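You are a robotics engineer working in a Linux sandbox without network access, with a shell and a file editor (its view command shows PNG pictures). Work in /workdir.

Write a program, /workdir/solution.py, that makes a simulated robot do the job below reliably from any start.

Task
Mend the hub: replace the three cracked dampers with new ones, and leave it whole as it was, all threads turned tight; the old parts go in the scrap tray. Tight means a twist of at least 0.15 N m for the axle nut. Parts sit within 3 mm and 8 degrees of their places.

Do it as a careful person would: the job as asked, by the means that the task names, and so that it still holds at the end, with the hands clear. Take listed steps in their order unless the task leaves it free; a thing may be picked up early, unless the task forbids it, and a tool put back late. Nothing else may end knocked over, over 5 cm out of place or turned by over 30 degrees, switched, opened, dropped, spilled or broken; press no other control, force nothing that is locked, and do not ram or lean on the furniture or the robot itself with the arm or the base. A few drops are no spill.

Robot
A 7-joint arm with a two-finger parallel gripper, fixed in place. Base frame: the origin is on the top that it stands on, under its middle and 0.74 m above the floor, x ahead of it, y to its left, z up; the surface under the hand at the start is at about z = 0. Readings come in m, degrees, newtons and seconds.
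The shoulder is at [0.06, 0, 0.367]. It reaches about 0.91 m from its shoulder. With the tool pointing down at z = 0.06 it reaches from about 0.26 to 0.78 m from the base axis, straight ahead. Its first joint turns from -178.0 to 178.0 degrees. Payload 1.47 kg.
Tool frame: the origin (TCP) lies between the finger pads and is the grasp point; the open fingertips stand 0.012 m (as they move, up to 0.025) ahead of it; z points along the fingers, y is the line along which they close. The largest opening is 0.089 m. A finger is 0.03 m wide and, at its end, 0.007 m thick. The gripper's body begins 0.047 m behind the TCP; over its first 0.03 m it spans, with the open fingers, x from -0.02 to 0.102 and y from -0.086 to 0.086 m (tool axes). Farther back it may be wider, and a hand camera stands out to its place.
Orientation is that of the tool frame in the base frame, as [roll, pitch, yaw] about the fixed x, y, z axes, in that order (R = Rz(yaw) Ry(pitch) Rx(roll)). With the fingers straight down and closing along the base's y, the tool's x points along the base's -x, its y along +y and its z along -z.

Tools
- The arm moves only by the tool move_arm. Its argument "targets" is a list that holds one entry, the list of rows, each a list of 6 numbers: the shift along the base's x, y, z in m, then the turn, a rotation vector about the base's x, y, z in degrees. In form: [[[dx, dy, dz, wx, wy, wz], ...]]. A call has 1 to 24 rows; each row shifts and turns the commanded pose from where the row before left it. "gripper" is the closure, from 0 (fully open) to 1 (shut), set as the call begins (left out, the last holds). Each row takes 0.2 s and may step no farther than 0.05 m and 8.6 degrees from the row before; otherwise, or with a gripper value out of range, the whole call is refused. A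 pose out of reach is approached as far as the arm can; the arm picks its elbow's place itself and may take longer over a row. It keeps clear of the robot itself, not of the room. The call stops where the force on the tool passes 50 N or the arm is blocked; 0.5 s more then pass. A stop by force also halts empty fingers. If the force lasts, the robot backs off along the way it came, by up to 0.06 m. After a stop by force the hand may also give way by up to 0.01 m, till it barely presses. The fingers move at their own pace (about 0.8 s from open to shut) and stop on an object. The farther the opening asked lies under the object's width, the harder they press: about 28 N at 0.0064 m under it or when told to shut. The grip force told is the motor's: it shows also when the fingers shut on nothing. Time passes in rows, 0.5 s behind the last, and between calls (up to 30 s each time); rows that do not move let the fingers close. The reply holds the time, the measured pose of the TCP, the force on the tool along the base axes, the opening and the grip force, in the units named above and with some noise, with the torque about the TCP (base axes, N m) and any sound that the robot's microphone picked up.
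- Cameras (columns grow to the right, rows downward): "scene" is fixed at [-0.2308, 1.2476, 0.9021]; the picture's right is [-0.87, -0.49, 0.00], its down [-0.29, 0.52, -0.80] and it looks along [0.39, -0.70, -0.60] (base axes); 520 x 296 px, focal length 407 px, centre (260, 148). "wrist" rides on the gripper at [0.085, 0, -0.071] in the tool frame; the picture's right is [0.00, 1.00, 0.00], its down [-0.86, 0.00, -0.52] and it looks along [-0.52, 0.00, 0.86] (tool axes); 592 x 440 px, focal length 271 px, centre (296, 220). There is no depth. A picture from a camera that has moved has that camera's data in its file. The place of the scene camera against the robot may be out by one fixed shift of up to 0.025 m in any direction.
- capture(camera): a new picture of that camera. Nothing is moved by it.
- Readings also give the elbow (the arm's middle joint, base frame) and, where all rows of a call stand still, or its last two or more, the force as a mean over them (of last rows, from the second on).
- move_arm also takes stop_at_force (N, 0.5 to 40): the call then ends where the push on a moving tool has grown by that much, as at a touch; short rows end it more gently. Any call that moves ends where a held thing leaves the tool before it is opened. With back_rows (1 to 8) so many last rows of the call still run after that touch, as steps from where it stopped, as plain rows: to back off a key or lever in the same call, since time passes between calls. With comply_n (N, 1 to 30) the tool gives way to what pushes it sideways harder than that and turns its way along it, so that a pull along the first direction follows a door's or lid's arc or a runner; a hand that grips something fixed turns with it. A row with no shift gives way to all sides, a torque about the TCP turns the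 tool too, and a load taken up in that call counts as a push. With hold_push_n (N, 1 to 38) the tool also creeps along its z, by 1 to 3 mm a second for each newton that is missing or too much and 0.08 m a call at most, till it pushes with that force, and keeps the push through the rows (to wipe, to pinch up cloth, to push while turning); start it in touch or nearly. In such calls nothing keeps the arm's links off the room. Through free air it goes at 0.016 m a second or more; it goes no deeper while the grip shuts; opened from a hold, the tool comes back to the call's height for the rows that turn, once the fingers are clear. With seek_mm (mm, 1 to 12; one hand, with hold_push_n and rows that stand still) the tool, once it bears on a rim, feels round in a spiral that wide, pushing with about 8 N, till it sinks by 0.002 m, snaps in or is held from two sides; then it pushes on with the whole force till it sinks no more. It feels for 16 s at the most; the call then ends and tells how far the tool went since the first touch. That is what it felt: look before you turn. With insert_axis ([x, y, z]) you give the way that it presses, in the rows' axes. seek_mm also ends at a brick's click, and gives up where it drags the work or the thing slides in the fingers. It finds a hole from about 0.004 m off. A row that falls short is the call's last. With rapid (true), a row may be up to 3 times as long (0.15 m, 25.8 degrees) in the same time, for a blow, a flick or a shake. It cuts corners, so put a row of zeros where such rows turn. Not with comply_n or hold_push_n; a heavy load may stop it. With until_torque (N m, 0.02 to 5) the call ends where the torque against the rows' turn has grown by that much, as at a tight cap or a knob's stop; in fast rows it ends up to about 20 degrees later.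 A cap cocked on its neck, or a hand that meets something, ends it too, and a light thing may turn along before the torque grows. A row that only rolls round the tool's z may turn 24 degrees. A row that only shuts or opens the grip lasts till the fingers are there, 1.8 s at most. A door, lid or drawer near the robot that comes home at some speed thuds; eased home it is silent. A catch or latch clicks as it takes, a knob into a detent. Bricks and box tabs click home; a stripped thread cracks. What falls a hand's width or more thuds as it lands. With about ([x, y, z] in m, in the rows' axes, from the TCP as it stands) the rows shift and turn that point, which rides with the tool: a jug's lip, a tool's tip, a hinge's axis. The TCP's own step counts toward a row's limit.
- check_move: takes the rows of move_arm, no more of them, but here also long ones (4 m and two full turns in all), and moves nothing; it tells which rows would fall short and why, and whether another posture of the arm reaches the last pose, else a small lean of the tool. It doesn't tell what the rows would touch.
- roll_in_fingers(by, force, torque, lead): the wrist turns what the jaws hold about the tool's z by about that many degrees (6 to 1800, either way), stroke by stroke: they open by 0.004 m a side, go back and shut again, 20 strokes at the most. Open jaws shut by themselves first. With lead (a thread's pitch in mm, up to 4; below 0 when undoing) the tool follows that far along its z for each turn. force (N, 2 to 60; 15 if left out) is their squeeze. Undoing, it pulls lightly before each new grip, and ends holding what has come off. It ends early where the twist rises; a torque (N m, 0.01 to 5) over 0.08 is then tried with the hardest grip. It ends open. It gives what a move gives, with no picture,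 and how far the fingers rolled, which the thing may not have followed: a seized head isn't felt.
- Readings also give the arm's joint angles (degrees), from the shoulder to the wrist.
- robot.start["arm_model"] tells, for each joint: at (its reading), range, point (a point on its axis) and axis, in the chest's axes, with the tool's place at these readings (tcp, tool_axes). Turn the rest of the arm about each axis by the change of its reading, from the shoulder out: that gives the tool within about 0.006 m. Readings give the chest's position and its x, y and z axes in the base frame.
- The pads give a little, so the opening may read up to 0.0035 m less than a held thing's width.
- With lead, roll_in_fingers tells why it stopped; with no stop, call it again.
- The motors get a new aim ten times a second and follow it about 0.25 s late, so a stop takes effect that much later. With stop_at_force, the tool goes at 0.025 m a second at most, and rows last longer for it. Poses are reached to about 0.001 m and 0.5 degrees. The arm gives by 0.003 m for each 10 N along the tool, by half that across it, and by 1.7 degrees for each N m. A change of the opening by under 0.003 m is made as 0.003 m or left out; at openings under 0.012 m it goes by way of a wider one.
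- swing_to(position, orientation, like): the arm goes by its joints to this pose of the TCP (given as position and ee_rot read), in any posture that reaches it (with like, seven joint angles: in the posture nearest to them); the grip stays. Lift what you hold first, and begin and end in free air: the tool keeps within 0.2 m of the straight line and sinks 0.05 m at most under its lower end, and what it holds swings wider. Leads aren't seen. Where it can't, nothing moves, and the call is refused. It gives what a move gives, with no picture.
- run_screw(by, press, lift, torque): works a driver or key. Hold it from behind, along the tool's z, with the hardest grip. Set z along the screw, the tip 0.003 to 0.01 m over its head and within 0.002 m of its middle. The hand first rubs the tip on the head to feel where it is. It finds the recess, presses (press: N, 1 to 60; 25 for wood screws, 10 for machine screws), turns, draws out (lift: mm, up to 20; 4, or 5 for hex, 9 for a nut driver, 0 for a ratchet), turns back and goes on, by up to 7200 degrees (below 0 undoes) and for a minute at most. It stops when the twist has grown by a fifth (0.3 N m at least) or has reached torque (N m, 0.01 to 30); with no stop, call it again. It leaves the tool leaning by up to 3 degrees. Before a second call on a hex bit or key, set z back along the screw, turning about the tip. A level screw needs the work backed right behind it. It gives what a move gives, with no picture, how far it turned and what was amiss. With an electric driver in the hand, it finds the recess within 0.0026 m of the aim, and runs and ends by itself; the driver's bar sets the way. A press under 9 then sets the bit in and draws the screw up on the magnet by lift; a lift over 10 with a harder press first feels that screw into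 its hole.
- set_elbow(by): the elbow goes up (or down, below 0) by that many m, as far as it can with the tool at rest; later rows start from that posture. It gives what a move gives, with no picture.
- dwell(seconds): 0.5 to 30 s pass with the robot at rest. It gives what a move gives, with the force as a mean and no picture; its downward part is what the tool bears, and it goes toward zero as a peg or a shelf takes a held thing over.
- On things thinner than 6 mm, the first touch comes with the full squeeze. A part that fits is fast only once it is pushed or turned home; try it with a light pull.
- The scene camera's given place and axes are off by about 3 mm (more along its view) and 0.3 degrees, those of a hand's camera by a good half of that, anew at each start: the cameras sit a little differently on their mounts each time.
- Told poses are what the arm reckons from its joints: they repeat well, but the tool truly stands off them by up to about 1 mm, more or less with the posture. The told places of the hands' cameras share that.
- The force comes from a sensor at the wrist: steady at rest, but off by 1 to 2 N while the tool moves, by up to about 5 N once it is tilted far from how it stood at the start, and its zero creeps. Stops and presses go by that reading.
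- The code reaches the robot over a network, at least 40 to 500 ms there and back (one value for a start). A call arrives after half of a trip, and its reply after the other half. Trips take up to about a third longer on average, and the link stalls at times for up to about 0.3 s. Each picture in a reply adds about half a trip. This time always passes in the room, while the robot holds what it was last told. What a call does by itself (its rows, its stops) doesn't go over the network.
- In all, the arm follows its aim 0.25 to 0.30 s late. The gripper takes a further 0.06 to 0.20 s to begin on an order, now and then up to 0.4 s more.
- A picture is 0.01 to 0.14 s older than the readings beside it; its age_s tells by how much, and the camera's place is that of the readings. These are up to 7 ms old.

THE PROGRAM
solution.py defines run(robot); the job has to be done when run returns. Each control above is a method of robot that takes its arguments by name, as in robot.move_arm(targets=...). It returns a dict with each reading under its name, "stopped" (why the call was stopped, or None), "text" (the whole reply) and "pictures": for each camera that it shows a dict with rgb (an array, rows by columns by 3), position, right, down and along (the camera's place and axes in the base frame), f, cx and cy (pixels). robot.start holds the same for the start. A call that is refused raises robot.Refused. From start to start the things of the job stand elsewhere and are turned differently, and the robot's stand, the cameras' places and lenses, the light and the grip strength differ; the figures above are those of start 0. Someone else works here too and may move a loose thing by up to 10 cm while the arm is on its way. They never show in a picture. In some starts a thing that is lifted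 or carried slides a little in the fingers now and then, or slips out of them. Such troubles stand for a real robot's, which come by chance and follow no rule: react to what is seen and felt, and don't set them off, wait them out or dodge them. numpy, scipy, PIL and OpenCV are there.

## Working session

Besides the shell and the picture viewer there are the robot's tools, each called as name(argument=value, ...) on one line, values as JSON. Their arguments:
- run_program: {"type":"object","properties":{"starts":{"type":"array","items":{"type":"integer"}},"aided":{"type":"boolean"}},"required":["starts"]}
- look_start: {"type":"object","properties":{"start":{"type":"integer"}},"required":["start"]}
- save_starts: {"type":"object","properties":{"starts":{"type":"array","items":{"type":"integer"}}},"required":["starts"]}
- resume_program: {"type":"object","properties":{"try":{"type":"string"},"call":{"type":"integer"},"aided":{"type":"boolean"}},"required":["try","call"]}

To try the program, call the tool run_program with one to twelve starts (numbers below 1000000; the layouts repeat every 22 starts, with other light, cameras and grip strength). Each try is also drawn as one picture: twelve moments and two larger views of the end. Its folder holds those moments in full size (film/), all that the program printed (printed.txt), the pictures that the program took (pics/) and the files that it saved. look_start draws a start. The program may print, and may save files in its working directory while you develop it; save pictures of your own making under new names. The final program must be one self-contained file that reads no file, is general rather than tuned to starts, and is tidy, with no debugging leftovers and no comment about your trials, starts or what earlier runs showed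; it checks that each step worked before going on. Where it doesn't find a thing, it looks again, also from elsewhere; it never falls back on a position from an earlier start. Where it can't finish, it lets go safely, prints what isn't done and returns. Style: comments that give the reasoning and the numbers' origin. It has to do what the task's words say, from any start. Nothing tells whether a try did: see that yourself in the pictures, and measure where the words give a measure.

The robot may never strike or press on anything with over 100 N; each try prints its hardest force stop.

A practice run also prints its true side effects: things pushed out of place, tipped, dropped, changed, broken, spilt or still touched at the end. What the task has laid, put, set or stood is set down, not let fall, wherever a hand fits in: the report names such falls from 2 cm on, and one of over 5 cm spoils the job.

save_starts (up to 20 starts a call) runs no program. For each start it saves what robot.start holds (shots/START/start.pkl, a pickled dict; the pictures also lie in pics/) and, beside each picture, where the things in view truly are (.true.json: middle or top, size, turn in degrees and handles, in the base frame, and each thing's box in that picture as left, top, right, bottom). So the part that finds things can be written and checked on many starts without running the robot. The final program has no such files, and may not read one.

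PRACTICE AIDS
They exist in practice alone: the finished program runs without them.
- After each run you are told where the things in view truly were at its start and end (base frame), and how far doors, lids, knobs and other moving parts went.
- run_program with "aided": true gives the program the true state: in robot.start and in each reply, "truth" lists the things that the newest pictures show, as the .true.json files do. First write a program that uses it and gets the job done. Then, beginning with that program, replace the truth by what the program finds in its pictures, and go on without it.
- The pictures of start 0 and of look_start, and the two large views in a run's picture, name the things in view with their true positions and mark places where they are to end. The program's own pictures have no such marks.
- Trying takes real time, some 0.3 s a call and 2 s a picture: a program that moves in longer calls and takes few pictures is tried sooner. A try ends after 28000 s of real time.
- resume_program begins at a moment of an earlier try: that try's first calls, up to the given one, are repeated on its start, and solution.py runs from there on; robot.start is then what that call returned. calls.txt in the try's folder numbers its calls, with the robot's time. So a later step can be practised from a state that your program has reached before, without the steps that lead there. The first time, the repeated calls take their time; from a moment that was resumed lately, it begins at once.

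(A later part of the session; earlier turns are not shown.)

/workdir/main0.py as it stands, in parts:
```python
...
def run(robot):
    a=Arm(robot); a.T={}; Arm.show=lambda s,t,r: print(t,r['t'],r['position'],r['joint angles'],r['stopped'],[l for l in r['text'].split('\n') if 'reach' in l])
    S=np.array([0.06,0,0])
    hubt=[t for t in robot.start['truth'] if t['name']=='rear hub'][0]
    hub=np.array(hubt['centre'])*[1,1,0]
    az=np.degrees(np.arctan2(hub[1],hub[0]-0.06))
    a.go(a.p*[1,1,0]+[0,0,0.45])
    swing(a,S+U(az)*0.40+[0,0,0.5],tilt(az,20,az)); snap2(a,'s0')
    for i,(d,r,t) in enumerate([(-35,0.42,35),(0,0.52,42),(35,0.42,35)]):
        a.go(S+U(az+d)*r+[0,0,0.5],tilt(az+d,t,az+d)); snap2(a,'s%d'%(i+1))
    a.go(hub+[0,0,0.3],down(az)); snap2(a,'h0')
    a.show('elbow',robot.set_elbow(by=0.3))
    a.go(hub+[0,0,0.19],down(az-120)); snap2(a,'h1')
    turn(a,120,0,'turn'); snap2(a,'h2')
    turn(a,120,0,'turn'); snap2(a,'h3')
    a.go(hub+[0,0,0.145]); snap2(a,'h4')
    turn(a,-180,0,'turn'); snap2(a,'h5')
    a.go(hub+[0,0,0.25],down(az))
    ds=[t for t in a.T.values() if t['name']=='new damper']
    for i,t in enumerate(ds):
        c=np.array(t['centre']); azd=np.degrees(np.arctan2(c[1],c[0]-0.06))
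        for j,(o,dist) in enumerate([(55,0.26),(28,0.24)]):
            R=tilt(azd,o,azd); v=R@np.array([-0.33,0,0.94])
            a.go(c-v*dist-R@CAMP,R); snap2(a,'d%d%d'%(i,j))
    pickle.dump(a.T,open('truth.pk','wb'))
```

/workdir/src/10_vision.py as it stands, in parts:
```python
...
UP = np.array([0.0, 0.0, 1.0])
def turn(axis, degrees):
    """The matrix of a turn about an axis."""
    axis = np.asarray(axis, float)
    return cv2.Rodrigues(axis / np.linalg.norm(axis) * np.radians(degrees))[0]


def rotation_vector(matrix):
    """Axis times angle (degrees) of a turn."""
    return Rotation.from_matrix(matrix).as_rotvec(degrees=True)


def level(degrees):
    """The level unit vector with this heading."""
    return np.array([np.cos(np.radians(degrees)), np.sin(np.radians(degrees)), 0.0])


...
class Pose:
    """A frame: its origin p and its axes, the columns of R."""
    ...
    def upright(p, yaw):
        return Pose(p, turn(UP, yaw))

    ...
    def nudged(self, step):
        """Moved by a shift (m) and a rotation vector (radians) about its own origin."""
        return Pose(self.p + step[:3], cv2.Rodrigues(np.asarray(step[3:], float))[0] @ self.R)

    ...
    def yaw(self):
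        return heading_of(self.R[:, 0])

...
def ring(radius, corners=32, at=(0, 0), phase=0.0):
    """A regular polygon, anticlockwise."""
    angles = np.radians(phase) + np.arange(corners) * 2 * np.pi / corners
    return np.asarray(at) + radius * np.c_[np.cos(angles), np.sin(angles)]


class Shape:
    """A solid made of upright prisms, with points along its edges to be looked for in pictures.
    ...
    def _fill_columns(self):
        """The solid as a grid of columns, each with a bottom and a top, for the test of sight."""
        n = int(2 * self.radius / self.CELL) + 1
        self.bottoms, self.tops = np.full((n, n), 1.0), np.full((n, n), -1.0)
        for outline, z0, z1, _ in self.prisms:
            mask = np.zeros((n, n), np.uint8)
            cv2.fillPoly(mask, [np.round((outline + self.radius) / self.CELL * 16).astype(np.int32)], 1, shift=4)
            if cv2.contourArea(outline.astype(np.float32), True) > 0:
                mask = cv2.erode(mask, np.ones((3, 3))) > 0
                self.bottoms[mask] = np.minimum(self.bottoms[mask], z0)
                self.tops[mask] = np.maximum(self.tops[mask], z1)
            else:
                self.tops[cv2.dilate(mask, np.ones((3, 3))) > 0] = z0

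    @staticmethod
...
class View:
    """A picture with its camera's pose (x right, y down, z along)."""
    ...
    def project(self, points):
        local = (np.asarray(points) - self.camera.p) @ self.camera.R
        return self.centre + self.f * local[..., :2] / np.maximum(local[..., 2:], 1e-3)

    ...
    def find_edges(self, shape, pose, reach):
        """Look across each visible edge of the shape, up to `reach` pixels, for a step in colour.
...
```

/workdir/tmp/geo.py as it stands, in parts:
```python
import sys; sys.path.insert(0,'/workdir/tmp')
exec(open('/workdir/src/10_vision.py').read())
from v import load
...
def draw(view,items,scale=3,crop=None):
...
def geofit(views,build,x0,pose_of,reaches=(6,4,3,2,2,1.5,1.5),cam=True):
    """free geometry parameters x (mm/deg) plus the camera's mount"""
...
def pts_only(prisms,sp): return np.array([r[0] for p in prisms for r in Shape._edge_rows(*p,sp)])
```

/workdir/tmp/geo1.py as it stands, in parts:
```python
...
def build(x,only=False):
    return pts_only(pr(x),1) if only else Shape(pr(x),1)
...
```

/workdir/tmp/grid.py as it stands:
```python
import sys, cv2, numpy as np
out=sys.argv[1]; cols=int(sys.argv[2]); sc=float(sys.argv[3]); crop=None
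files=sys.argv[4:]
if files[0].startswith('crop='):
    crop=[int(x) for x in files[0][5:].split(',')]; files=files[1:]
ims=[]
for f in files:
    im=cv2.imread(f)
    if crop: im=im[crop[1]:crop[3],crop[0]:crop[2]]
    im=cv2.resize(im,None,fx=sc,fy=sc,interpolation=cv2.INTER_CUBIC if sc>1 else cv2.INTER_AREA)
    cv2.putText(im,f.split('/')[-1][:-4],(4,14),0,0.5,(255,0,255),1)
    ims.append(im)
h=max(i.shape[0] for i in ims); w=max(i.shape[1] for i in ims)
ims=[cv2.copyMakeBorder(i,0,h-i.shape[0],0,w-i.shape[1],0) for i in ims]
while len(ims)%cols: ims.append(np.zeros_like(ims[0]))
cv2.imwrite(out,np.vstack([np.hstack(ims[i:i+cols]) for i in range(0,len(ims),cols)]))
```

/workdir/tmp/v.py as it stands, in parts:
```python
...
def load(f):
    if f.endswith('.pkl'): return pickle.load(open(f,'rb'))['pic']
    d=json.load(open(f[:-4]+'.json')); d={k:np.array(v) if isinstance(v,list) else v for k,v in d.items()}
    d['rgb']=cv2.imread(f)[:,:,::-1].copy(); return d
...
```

View /workdir/tmp/geo8.png

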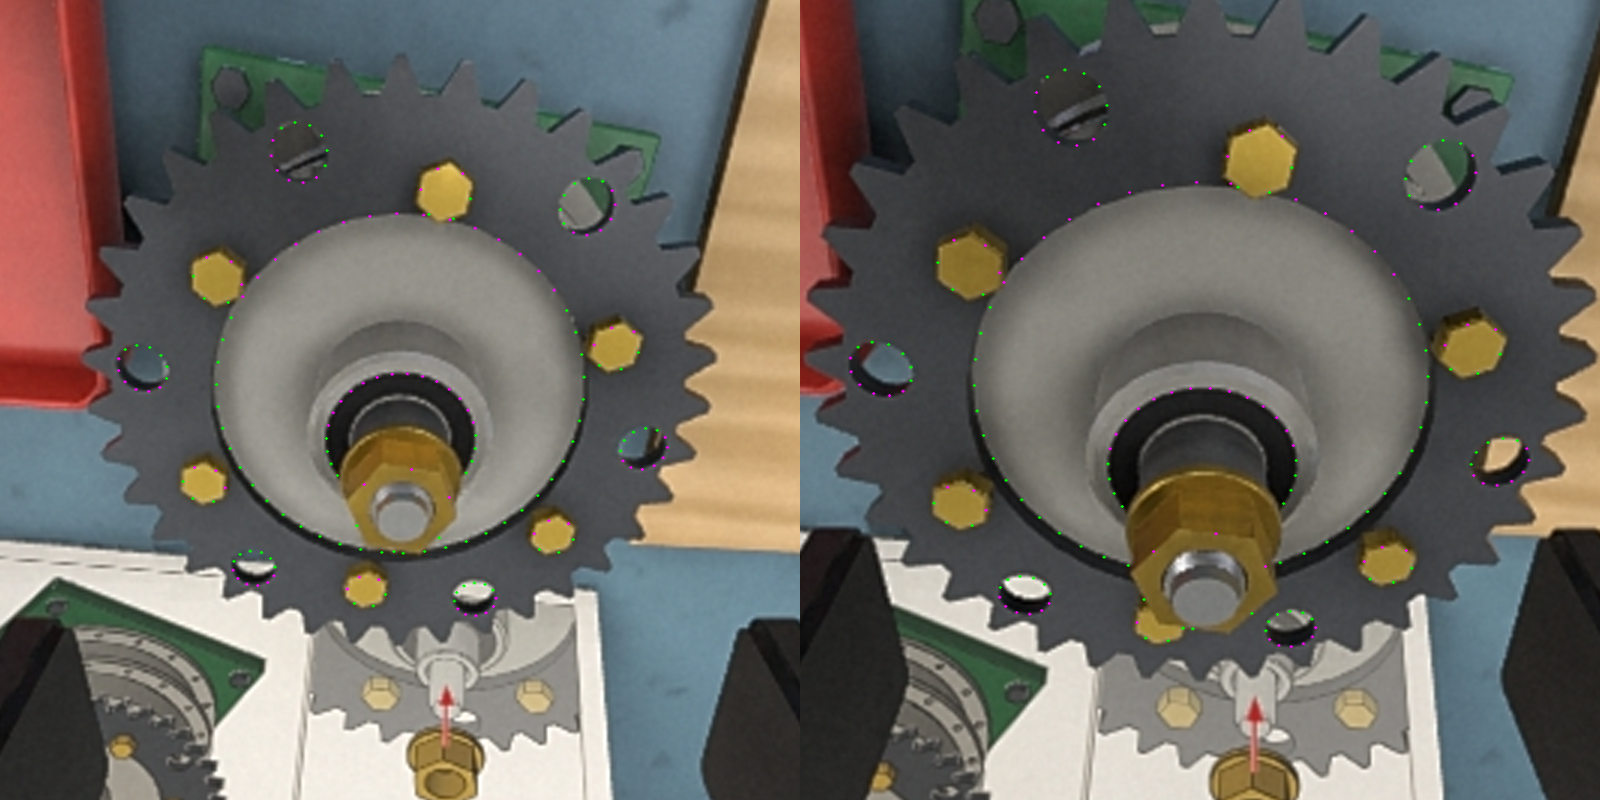

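```bash
cd /workdir && cat > tmp/geo2.py <<'E'
exec(open('/workdir/tmp/geo1.py').read().split('for s in')[0])
def proj2(self,points):
    local = (np.asarray(points) - self.camera.p) @ self.camera.R
    q=local[..., :2] / np.maximum(local[..., 2:], 1e-3)
    return self.centre + self.f*(1+G[0]/100) * q*(1+G[1]/100*(q**2).sum(-1,keepdims=True))
View.project=proj2; G=np.zeros(2)
for s in (2,8,10,14):
    T=pickle.load(open(f'/workdir/runs/013_start{s}/truth.pk','rb')); t=[t for t in T.values() if t['name']=='rear sprocket'][0]
    views=[View(load(f'/workdir/runs/013_start{s}/h{i}.pkl')) for i in range(0,6)]
    for v in views: v.usable[300:]=0
    x0=np.array([t['centre'][0]*1000,t['centre'][1]*1000,t['yaw'],52.4,85.5,6,62.5,76.5,5.1,17.1,98,45.8,76,127,11.1,0,0])
    def pose_of(x,i):
        G[:]=x[15:17]
        return Pose.upright([x[0]/1000,x[1]/1000,0],x[2])
    x=geofit(views,build,x0,pose_of,reaches=(6,4,3,2,2,1.5))
    print(s,x0[:3],x.round(2).tolist())
    for i,v in enumerate(views):
        pts,nr,off,w,o=v.find_edges(build(x),pose_of(x,i),1.5); m=w>0.5
        print('   view',i,np.linalg.lstsq(nr[m],off[m],rcond=None)[0].round(2),np.median(abs(off[m])).round(2),load(f'/workdir/runs/013_start{s}/h{i}.pkl')['age_s'])
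E
time OMP_NUM_THREADS=1 python3 tmp/geo2.py
```

```text
rms 0.454 med 0.217 1099
2 [508. 149. -43.] [508.38, 149.93, -42.5, 52.9, 85.88, 6.12, 63.15, 77.28, 5.06, 17.2, 98.0, 46.19, 76.43, 126.98, 11.32, -1.2, -0.4, 0.03, -3.38, -2.38, -0.51, 0.02, 0.07]
   view 0 [0.14 0.03] 0.14 0.092
   view 1 [-0.09  0.08] 0.17 0.101
   view 2 [0.17 0.14] 0.25 0.082
   view 3 [-0.26 -0.05] 0.3 0.082
   view 4 [ 0.27 -0.02] 0.44 0.088
   view 5 [-0.15  0.18] 0.28 0.089
rms 0.46 med 0.265 1116
8 [266. 447.  -5.] [265.31, 446.98, -4.74, 53.38, 85.76, 6.19, 63.95, 76.68, 5.2, 17.33, 98.0, 46.55, 76.27, 127.28, 11.34, -1.91, -2.15, -1.32, -0.34, -1.55, -0.4, -0.08, 0.01]
   view 0 [-0.02 -0.02] 0.2 0.123
   view 1 [0.11 0.59] 0.39 0.12
   view 2 [0.56 0.19] 0.46 0.107
   view 3 [-0.38 -0.24] 0.4 0.092
   view 4 [-0.02  0.14] 0.26 0.113
   view 5 [-0.14 -0.05] 0.34 0.098
rms 0.412 med 0.177 1101
10 [ 191. -486. -105.] [190.5, -484.95, -104.63, 52.67, 85.82, 6.03, 63.05, 76.84, 5.13, 17.18, 98.0, 45.92, 76.47, 126.87, 11.34, -1.55, 0.02, -0.48, -2.54, -2.16, -0.54, 0.09, 0.02]
   view 0 [0.11 0.02] 0.12 0.023
   view 1 [-0.03  0.05] 0.24 0.02
   view 2 [-0.17  0.1 ] 0.26 0.035
   view 3 [-0.09  0.09] 0.18 0.022
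   view 4 [0.07 0.17] 0.28 0.031
   view 5 [0.13 0.05] 0.31 0.02
rms 0.477 med 0.266 1081
14 [239. 482.  25.] [240.65, 481.92, 24.96, 53.61, 85.72, 6.21, 64.32, 76.18, 5.37, 17.49, 98.0, 46.75, 76.14, 127.42, 11.48, -1.38, -2.17, 0.92, -4.0, 2.59, -0.34, 0.05, -0.04]
   view 0 [ 0.13 -0.22] 0.31 0.109
   view 1 [0.24 0.1 ] 0.24 0.087
   view 2 [-0.24  0.31] 0.36 0.094
   view 3 [-0.17  0.52] 0.36 0.103
   view 4 [ 0.14 -0.1 ] 0.39 0.11
   view 5 [-0.   -0.25] 0.38 0.102
real	0m24.998s
user	0m24.862s
sys	0m0.082s
```

```bash
cd /workdir && cat > tmp/geo3.py <<'E'
exec(open('/workdir/tmp/geo.py').read())
def pr(x):
    rb,zb,rh,r_hole,zt,rr,r1,zl,rc,r2,zn,rn=x[3:15]/1000
    P=[(ring(0.070),0.076,0.0798,''),(ring(rc,48)[::-1],zl,zt,'tb')]
    P+=[(ring(rr,12,r_hole*level(a+30)[:2])[::-1],zl,zt,'tb') for a in range(0,360,60)]
    P+=[(ring(rh,6,rb*level(a)[:2],a),0.08,zb,'t') for a in range(0,360,60)]
    P+=[(ring(0.020,32),0.076,0.097,''),(ring(r1,32),0.08,0.098,'t'),(ring(rn,6,phase=30),0.114,zn,'t'),(ring(0.0125),0.114,0.116,''),(ring(0.011),0.098,0.114,''),(ring(0.006),0.1,0.131,'')]
    return P
def build(x,only=False):
    return pts_only(pr(x),1) if only else Shape(pr(x),1)
def proj2(self,points):
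    local = (np.asarray(points) - self.camera.p) @ self.camera.R
    q=local[..., :2] / np.maximum(local[..., 2:], 1e-3)
    return self.centre + self.f*(1+G[0]/100) * q*(1+G[1]/100*(q**2).sum(-1,keepdims=True))
View.project=proj2; G=np.zeros(2)
for free in (0,1):
  for s in (2,8,10,14):
    T=pickle.load(open(f'/workdir/runs/013_start{s}/truth.pk','rb')); t=[t for t in T.values() if t['name']=='rear sprocket'][0]
    views=[View(load(f'/workdir/runs/013_start{s}/h{i}.pkl')) for i in range(0,6)]
    for v in views: v.usable[300:]=0
    x0=np.array([t['centre'][0]*1000,t['centre'][1]*1000,t['yaw'],52.4,85.5,6,62.5,80,5.8,17.1,76,45.8,76,127,11.1,0,0])
    def pose_of(x,i):
        G[:]=x[15:17]*free
        return Pose.upright([x[0]/1000,x[1]/1000,0],x[2])
    x=geofit(views,build,x0,pose_of,reaches=(6,4,3,2,2,1.5))
    print(s,x.round(2).tolist())
    o=[]
    for i,v in enumerate(views):
        pts,nr,off,w,_=v.find_edges(build(x),pose_of(x,i),1.5); m=w>0.5
        o.append((np.linalg.lstsq(nr[m],off[m],rcond=None)[0].round(2).tolist(),float(np.median(abs(off[m])).round(2))))
    print('    ',o)
    cv2.imwrite(f'/workdir/tmp/geo{s}.png',np.hstack([draw(v,[(build(x),pose_of(x,0))],3,800) for v in views[3:5]]))
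E
sed -i 's|            else:\n                self.tops|XX|' src/10_vision.py; python3 - <<'E'
s=open('/workdir/src/10_vision.py').read()
s=s.replace("""                self.tops[cv2.dilate(mask, np.ones((3, 3))) > 0] = z0
""","""                mask = cv2.dilate(mask, np.ones((3, 3))) > 0
                self.tops[mask] = np.minimum(self.tops[mask], z0)
""")
open('/workdir/src/10_vision.py','w').write(s)
E
time OMP_NUM_THREADS=1 python3 tmp/geo3.py
```

```text
rms 0.315 med 0.163 1256
2 [508.39, 149.93, -42.53, 52.14, 85.75, 6.02, 62.12, 75.62, 5.84, 16.94, 75.61, 45.81, 76.0, 126.85, 11.13, 0.0, 0.0, 0.11, -2.08, -1.92, -0.07, -0.01, 0.11]
     [([0.15, -0.02], 0.11), ([-0.14, 0.03], 0.14), ([0.26, 0.23], 0.19), ([-0.27, -0.07], 0.24), ([0.31, -0.18], 0.27), ([-0.16, 0.09], 0.2)]
rms 0.417 med 0.216 1515
8 [265.32, 446.97, -4.75, 52.23, 85.61, 6.05, 62.27, 80.05, 6.07, 16.96, 74.96, 46.08, 76.0, 127.09, 11.07, -0.0, -0.0, -1.18, 1.5, -1.48, 0.25, -0.11, 0.03]
     [([0.02, -0.02], 0.19), ([0.05, 0.55], 0.44), ([0.57, 0.14], 0.46), ([-0.31, -0.41], 0.42), ([0.05, -0.0], 0.15), ([-0.18, -0.13], 0.17)]
rms 0.324 med 0.131 1505
10 [190.53, -484.96, -104.62, 51.79, 85.73, 5.94, 61.71, 80.29, 6.03, 16.87, 75.15, 45.7, 76.0, 126.68, 11.11, -0.0, -0.0, -0.59, -1.08, -1.87, -0.05, 0.11, -0.02]
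     [([0.08, 0.06], 0.14), ([-0.03, 0.08], 0.13), ([-0.21, -0.02], 0.19), ([-0.01, -0.13], 0.15), ([0.16, 0.14], 0.16), ([0.09, -0.05], 0.16)]
rms 0.376 med 0.235 1222
14 [240.64, 481.91, 24.96, 52.69, 85.65, 6.07, 62.85, 75.01, 6.04, 17.19, 75.0, 46.42, 76.0, 127.34, 11.25, -0.0, 0.0, 0.81, -2.51, 2.81, 0.16, 0.07, -0.06]
     [([0.15, -0.28], 0.39), ([0.2, 0.04], 0.15), ([-0.24, 0.26], 0.26), ([-0.21, 0.41], 0.35), ([0.17, -0.19], 0.22), ([0.0, -0.35], 0.21)]
rms 0.314 med 0.156 1249
2 [508.39, 149.92, -42.54, 52.03, 85.73, 6.01, 61.98, 75.52, 5.85, 16.91, 75.51, 45.74, 76.0, 126.86, 11.11, 0.32, 0.8, 0.11, -1.88, -2.25, -0.0, -0.01, 0.11]
     [([0.15, -0.0], 0.11), ([-0.13, 0.02], 0.13), ([0.21, 0.21], 0.18), ([-0.26, -0.07], 0.23), ([0.32, -0.19], 0.26), ([-0.16, 0.06], 0.19)]
rms 0.414 med 0.208 1516
8 [265.32, 446.98, -4.75, 52.45, 85.72, 6.08, 62.54, 80.22, 6.1, 17.02, 75.14, 46.25, 76.0, 127.09, 11.11, -0.81, -0.98, -1.14, 1.08, -0.64, 0.09, -0.12, 0.03]
     [([0.02, -0.08], 0.18), ([0.07, 0.55], 0.44), ([0.58, 0.17], 0.47), ([-0.33, -0.38], 0.41), ([0.04, 0.01], 0.12), ([-0.15, -0.12], 0.14)]
rms 0.328 med 0.128 1505
10 [190.53, -484.96, -104.63, 51.76, 85.73, 5.93, 61.66, 80.3, 6.02, 16.88, 75.16, 45.69, 76.0, 126.69, 11.11, -0.1, 1.31, -0.58, -1.01, -1.85, -0.02, 0.11, -0.01]
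     [([0.09, 0.05], 0.12), ([-0.03, 0.08], 0.13), ([-0.2, -0.02], 0.18), ([-0.03, -0.13], 0.16), ([0.16, 0.13], 0.16), ([0.09, -0.05], 0.15)]
rms 0.366 med 0.237 1223
14 [240.65, 481.91, 24.97, 52.88, 85.7, 6.12, 63.13, 75.12, 6.05, 17.21, 75.11, 46.52, 76.0, 127.3, 11.27, -0.24, -3.21, 0.8, -2.93, 3.2, 0.01, 0.07, -0.06]
     [([0.1, -0.22], 0.28), ([0.21, 0.05], 0.17), ([-0.24, 0.24], 0.27), ([-0.2, 0.41], 0.37), ([0.17, -0.18], 0.22), ([0.03, -0.34], 0.24)]
real	0m50.360s
user	0m50.005s
sys	0m0.228s
```

```bash
cd /workdir && python3 tmp/grid.py tmp/a.png 4 4.0 crop=240,220,350,330 runs/012_start0/{sp_at,sp_over,nut_at,nut_over}.png; python3 tmp/grid.py tmp/b.png 2 3.2 crop=160,60,440,330 runs/009_start0/in_d.png runs/010_start0/n0_done.png;  python3 -c "
import cv2,numpy as np
a=cv2.imread('tmp/a.png');b=cv2.imread('tmp/b.png');w=max(a.shape[1],b.shape[1])
cv2.imwrite('tmp/a.png',np.vstack([cv2.copyMakeBorder(i,0,0,0,w-i.shape[1],0) for i in (a,b)]))"
```

```text
(no output)
```

View /workdir/tmp/a.png

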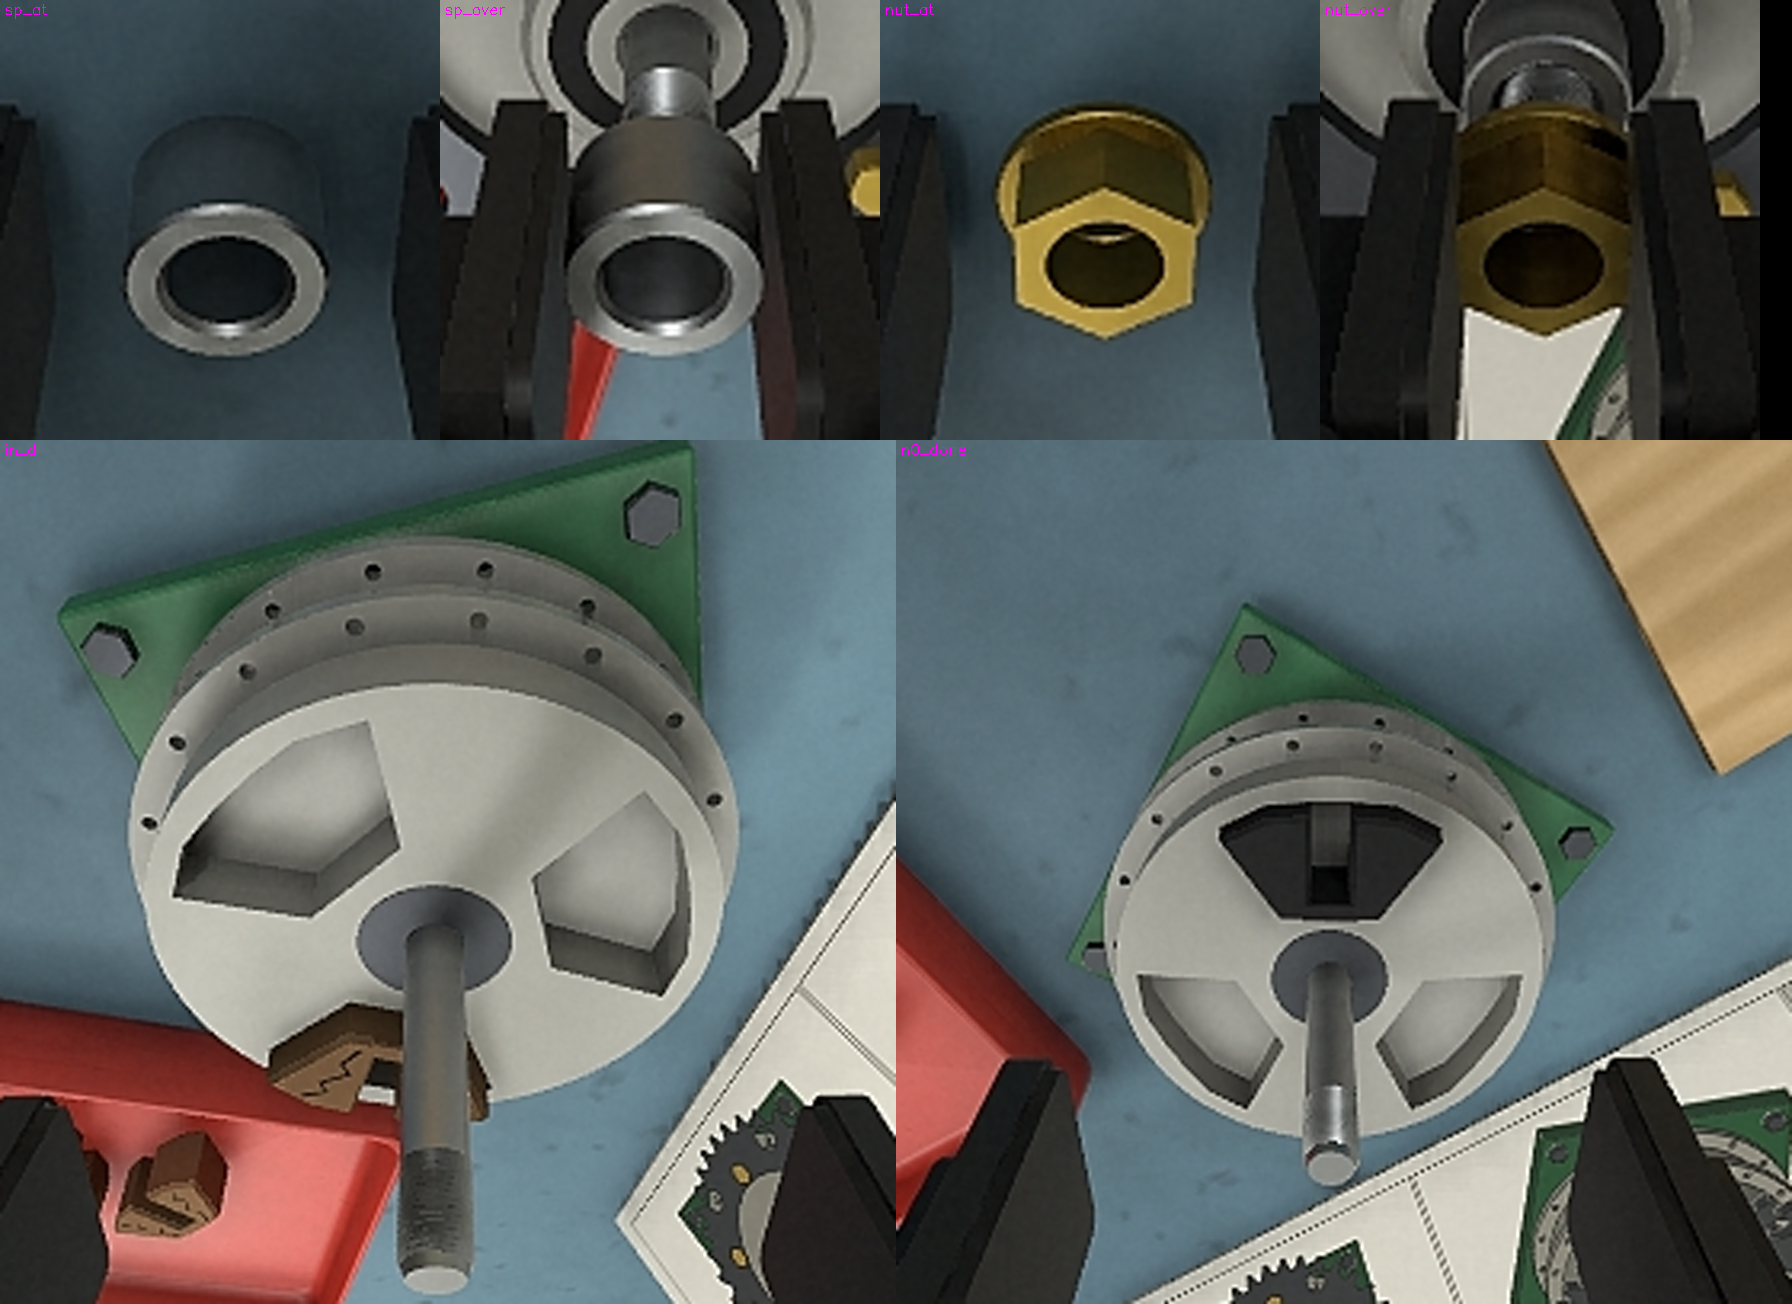

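```bash
cd /workdir && cat > src/20_fit.py <<'E'


def fit(shape, pose, views, slack, reaches=(5, 3, 2, 1.5), mount_slack=None):
    """Move the shape till its edges lie on those in the views.

    `slack` is how far the pose may be out, as standard deviations along and about x, y, z (m,
    degrees; 0 holds it fast). With `mount_slack` the camera's seat on its mount is fitted too.
    Gives the pose, the share of edge points that were found within a pixel, and the seat.
    """
    scale = np.r_[slack, np.zeros(6) if mount_slack is None else mount_slack] * np.tile([1] * 3 + [np.pi / 180] * 3, 2)
    free = np.flatnonzero(scale)
    x = np.zeros(12)

    def placed(x):
        if mount_slack is not None:
            for view in views:
                view.camera = view.told @ Pose().nudged((x * scale)[6:])
        return pose.nudged((x * scale)[:6])

    def across(x, found):
        now = placed(x)
        return np.concatenate([(v.project(now @ f[0]) * f[1]).sum(1) for v, f in zip(views, found)])

    for reach in reaches:
        now = placed(x)
        found = [view.find_edges(shape, now, reach) for view in views]
        base = across(x, found)
        if len(base) < 12:
            break
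        offsets, sharp = (np.concatenate([f[k] for f in found]) for k in (2, 3))
        slopes = np.stack([(across(x + 1e-3 * np.eye(12)[k], found) - base) / 1e-3 for k in free], 1)
        # Neighbouring edge points err alike: a view counts as 30 readings, each good to 0.3 pixels.
        worth = 30 * len(views) / len(base) / 0.3 ** 2
        step = np.zeros(len(free))
        for width in (reach, reach / 2, reach / 3, reach / 3):
            weights = worth * sharp / (1 + ((offsets - slopes @ step) / width) ** 2) ** 2
            step = np.linalg.solve(slopes.T @ (slopes * weights[:, None]) + np.eye(len(free)),
                                   slopes.T @ (weights * offsets) - x[free])
        x[free] += step
    now = placed(x)
    return now, match(shape, now, views), Pose().nudged((x * scale)[6:])


def match(shape, pose, views):
    """How well the views bear the pose out, 0 to 1. Outlines count thrice: inner edges may be faint."""
    scores = []
    for view in views:
        _, _, offsets, sharp, outline = view.find_edges(shape, pose, 2)
        if len(offsets) >= 12:
            scores.append(np.average(sharp * np.exp(-0.5 * (offsets / 0.8) ** 2), weights=1 + 2 * outline))
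    return float(np.mean(scores)) if scores else 0.0
E
cat > tmp/geo4.py <<'E'
exec(open('/workdir/tmp/geo.py').read()); exec(open('/workdir/src/20_fit.py').read())
import time
P=[(ring(0.070),0.075,0.0798,''),(ring(0.046,48)[::-1],0.075,0.080,'tb')]
P+=[(ring(0.006,12,0.062*level(a+30)[:2])[::-1],0.075,0.080,'tb') for a in range(0,360,60)]
P+=[(ring(0.006,6,0.052*level(a)[:2],a),0.08,0.0857,'t') for a in range(0,360,60)]
P+=[(ring(0.020,32),0.076,0.097,''),(ring(0.017,32),0.08,0.098,'t'),(ring(0.011,6,phase=30),0.114,0.127,'t'),(ring(0.0125),0.114,0.116,''),(ring(0.011),0.098,0.114,''),(ring(0.006),0.1,0.131,'')]
S=Shape(P,0.002)
MS=[0.002,0.002,0.003,0.2,0.2,0.2]
for s in (2,8,10,14):
    T=pickle.load(open(f'/workdir/runs/013_start{s}/truth.pk','rb')); t=[t for t in T.values() if t['name']=='rear sprocket'][0]
    for sel in ([0,1,2,3,4,5],[0,1,3],[0,4,5]):
        views=[View(load(f'/workdir/runs/013_start{s}/h{i}.pkl')) for i in sel]
        for v in views: v.usable[300:]=0
        t0=time.time()
        p,q,m=fit(S,Pose.upright([*t['centre'][:2],0],t['yaw']),views,[.005,.005,0.0005,0,0,5],(8,6,4,3,2,1.5),MS)
        print(s,(p.p*1000).round(2),p.yaw.round(2),round(q,2),(m.p*1000).round(2),rotation_vector(m.R).round(2),round(time.time()-t0,2))
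d=pickle.load(open('/workdir/runs/004_start0/hub_a.pkl','rb')); t=[t for t in d['r']['truth'] if t['name']=='rear sprocket'][0]
views=[View(load(f'/workdir/runs/{n}.pkl')) for n in ('004_start0/hub_a','004_start0/hub_b','004_start0/hub_c','005_start0/nut_above','005_start0/nut_at')]
for v in views: v.usable[245:]=0
p,q,m=fit(S,Pose.upright([*t['centre'][:2],0],t['yaw']),views,[.005,.005,0.0005,0,0,5],(8,6,4,3,2,1.5),MS)
print(t,(p.p*1000).round(2),p.yaw.round(2),round(q,2),(m.p*1000).round(2),rotation_vector(m.R).round(2))
pickle.dump((m.p,m.R),open('/workdir/tmp/mount0.pk','wb'))
E
OMP_NUM_THREADS=1 python3 tmp/geo4.py
```

```text
2 [508.37 149.94   0.  ] -42.43 0.79 [-0.03 -1.94 -1.58] [-0.01  0.03  0.03] 0.23
2 [5.0831e+02 1.4990e+02 3.0000e-02] -42.42 0.8 [ 0.4  -2.02 -1.58] [-0.04 -0.04 -0.03] 0.11
2 [5.084e+02 1.501e+02 2.000e-02] -42.37 0.8 [ 0.05 -1.88 -1.51] [ 0.01 -0.01 -0.01] 0.11
8 [ 2.6531e+02  4.4698e+02 -8.0000e-02] -4.69 0.75 [-1.28  1.51 -1.04] [ 0.27 -0.08 -0.02] 0.22
8 [ 2.6486e+02  4.4694e+02 -5.0000e-02] -4.75 0.79 [-0.32  0.51 -1.23] [ 0.04 -0.26 -0.14] 0.12
8 [ 2.6536e+02  4.4703e+02 -8.0000e-02] -4.7 0.8 [-1.29  1.57 -1.03] [ 0.28 -0.06 -0.02] 0.11
10 [ 1.9054e+02 -4.8495e+02 -4.0000e-02] -104.68 0.81 [-0.43 -1.36 -2.75] [-0.11  0.06  0.04] 0.22
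10 [ 1.9060e+02 -4.8493e+02 -4.0000e-02] -104.66 0.81 [ 0.   -1.08 -2.9 ] [-0.06 -0.03 -0.02] 0.1
10 [ 1.9049e+02 -4.8500e+02 -2.0000e-02] -104.68 0.82 [-0.45 -1.34 -2.75] [-0.09  0.05  0.04] 0.09
14 [2.4059e+02 4.8191e+02 1.3000e-01] 24.91 0.78 [ 0.97 -1.84  4.66] [ 0.36  0.01 -0.01] 0.18
14 [2.4074e+02 4.8171e+02 2.1000e-01] 24.94 0.82 [ 0.57 -3.14  4.59] [0.06 0.09 0.04] 0.09
14 [2.4060e+02 4.8194e+02 1.7000e-01] 24.91 0.81 [ 0.97 -1.73  4.65] [ 0.33 -0.   -0.02] 0.09
{'name': 'rear sprocket', 'centre': [0.362, 0.386, 0.077], 'size': [0.149, 0.147, 0.042], 'yaw': 24.0, 'tilt': 0, 'foot_top_z': [0.056, 0.098]} [ 3.6274e+02  3.8545e+02 -5.0000e-02] 23.6 0.83 [0.   0.62 1.41] [0.09 0.13 0.09]
```

```bash
cd /workdir && cat > tmp/geo5.py <<'E'
exec(open('/workdir/tmp/geo.py').read()); exec(open('/workdir/src/20_fit.py').read())
M=Pose(*pickle.load(open('/workdir/tmp/mount0.pk','rb')))
def V(names,cut=440):
    out=[]
    for n in names:
        v=View(load(f'/workdir/runs/{n}.pkl'),M); v.usable[cut:]=0; out.append(v)
    return out
def truth(n,name): return [t for t in pickle.load(open(f'/workdir/runs/{n}.pkl','rb'))['r']['truth'] if t['name']==name]
ims=[]
def go(views,pr,x0,z,reaches=(5,3,2,2,1.5)):
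    build=lambda x,only=False:(pts_only if only else Shape)(pr(x[3:]/1000,x0[3:]/1000),1)
    pose_of=lambda x,i:Pose.upright([x[0]/1000,x[1]/1000,z],x[2])
    x=geofit(views,build,x0,pose_of,reaches,cam=M); print(x0[:3],x[:-6].round(2).tolist())
    ims.extend(draw(v,[(build(x),pose_of(x,0))],4 if len(x0)<10 else 2,440) for v in views[:2])
def sub(o,n=4):
    o=np.array(o); return np.vstack([a+(b-a)*k/n for a,b in zip(o,np.roll(o,-1,0)) for k in range(n)])
t=truth('012_start0/nut_at','axle nut')[0]
go(V(['012_start0/nut_at','012_start0/nut_above','012_start0/sp_at','012_start0/sp_above','010_start0/n0_grip','010_start0/n0_above']),
   lambda g,_:[(ring(g[0],24),0,g[1],'tb'),(sub(ring(g[2],6)),0.002,g[3],'t'),(ring(g[4],24)[::-1],0,g[3],'t')],np.array([t['centre'][0]*1e3,t['centre'][1]*1e3,t['yaw'],12.5,2,11,13,6.3]),0)
t=truth('012_start0/sp_at','spacer collar')[0]
go(V(['012_start0/sp_at','012_start0/sp_above','010_start0/n0_above','010_start0/n0_up']),
   lambda g,_:[(ring(g[0],24),0,g[1],'t'),(ring(g[2],24)[::-1],0,g[1],'t')],np.array([t['centre'][0]*1e3,t['centre'][1]*1e3,t['yaw'],11,15.5,7.3]),0)
def pocket(g,a):
    half=[(g[0],-g[1]),(g[2],-g[3]),(g[4],-g[5]),(g[6],0)]
    o=np.array(half+[(x,-y) for x,y in half[-2::-1]]); return sub(o@turn(UP,a)[:2,:2].T)[::-1]
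vs=V(['009_start0/in_d','009_start0/in_c','010_start0/in_c'])
go(vs,lambda g,_:[(ring(g[7],64),0.04,g[9],'t'),(ring(g[8],32),0.06,g[9]+1e-4,'t'),(ring(0.006,24),0.06,0.131,'')]+[(pocket(g,a),g[10],g[9],'tb') for a in (0,120,240)],np.array([362.7,385.4,23.6,22.4,13.1,44.8,28,50.5,15,52,57,15.5,60,46]),0)
def dam(g):
    half=[(g[0],-g[1]),(g[2],-g[3]),(g[4],-g[5]),(g[6],-g[7]),(g[8],-g[7])]
    return sub(np.array(half+[(x,-y) for x,y in half[::-1]])-[0.0367,0])
for t in truth('004_start0/d_b','new damper'):
    vs=[v for v in V([f'004_start0/d_{k}' for k in 'abcd'],260) if (abs(v.project(np.array(t['centre']))-[296,130])<[260,115]).all()]
    print(len(vs))
    if len(vs)>1: go(vs,lambda g,_:[(dam(g),0,g[9],'tb')],np.array([t['centre'][0]*1e3,t['centre'][1]*1e3,t['yaw'],22.8,12.5,44,26.8,49.7,15,50.5,5,28,24]),0.009)
while len(ims)%4: ims.append(ims[0]*0)
cv2.imwrite('/workdir/tmp/a.png',np.vstack([np.hstack(ims[i:i+4]) for i in range(0,len(ims),4)]))
E
OMP_NUM_THREADS=1 python3 tmp/geo5.py
```

```text
rms 0.441 med 0.21 462
[200. 422. 100.] [200.06, 420.56, 99.6, 12.45, 0.1, 11.05, 13.02, 6.38]
rms 0.582 med 0.324 204
[141. 421. -67.] [140.69, 421.1, -67.01, 10.82, 16.33, 6.52]
rms 0.334 med 0.111 688
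[362.7 385.4  23.6] [362.59, 385.65, 23.65, 22.39, 12.87, 44.8, 27.99, 50.83, 15.92, 51.88, 58.12, 16.08, 59.83, 45.94]
2
rms 0.227 med 0.059 115
[288. 710.  57.] [287.0, 710.3, 56.5, 23.22, 12.68, 44.21, 26.42, 49.18, 17.18, 50.03, 6.04, 28.07, 21.96]
2
rms 0.156 med 0.069 118
[337. 620. 149.] [336.57, 618.85, 148.2, 23.6, 11.77, 44.28, 25.78, 49.02, 16.39, 50.16, 5.88, 27.7, 24.31]
2
rms 0.249 med 0.082 123
[244. 520. 171.] [243.42, 518.54, 169.88, 23.35, 11.68, 44.56, 25.96, 49.52, 15.25, 50.28, 5.66, 27.62, 25.11]
```

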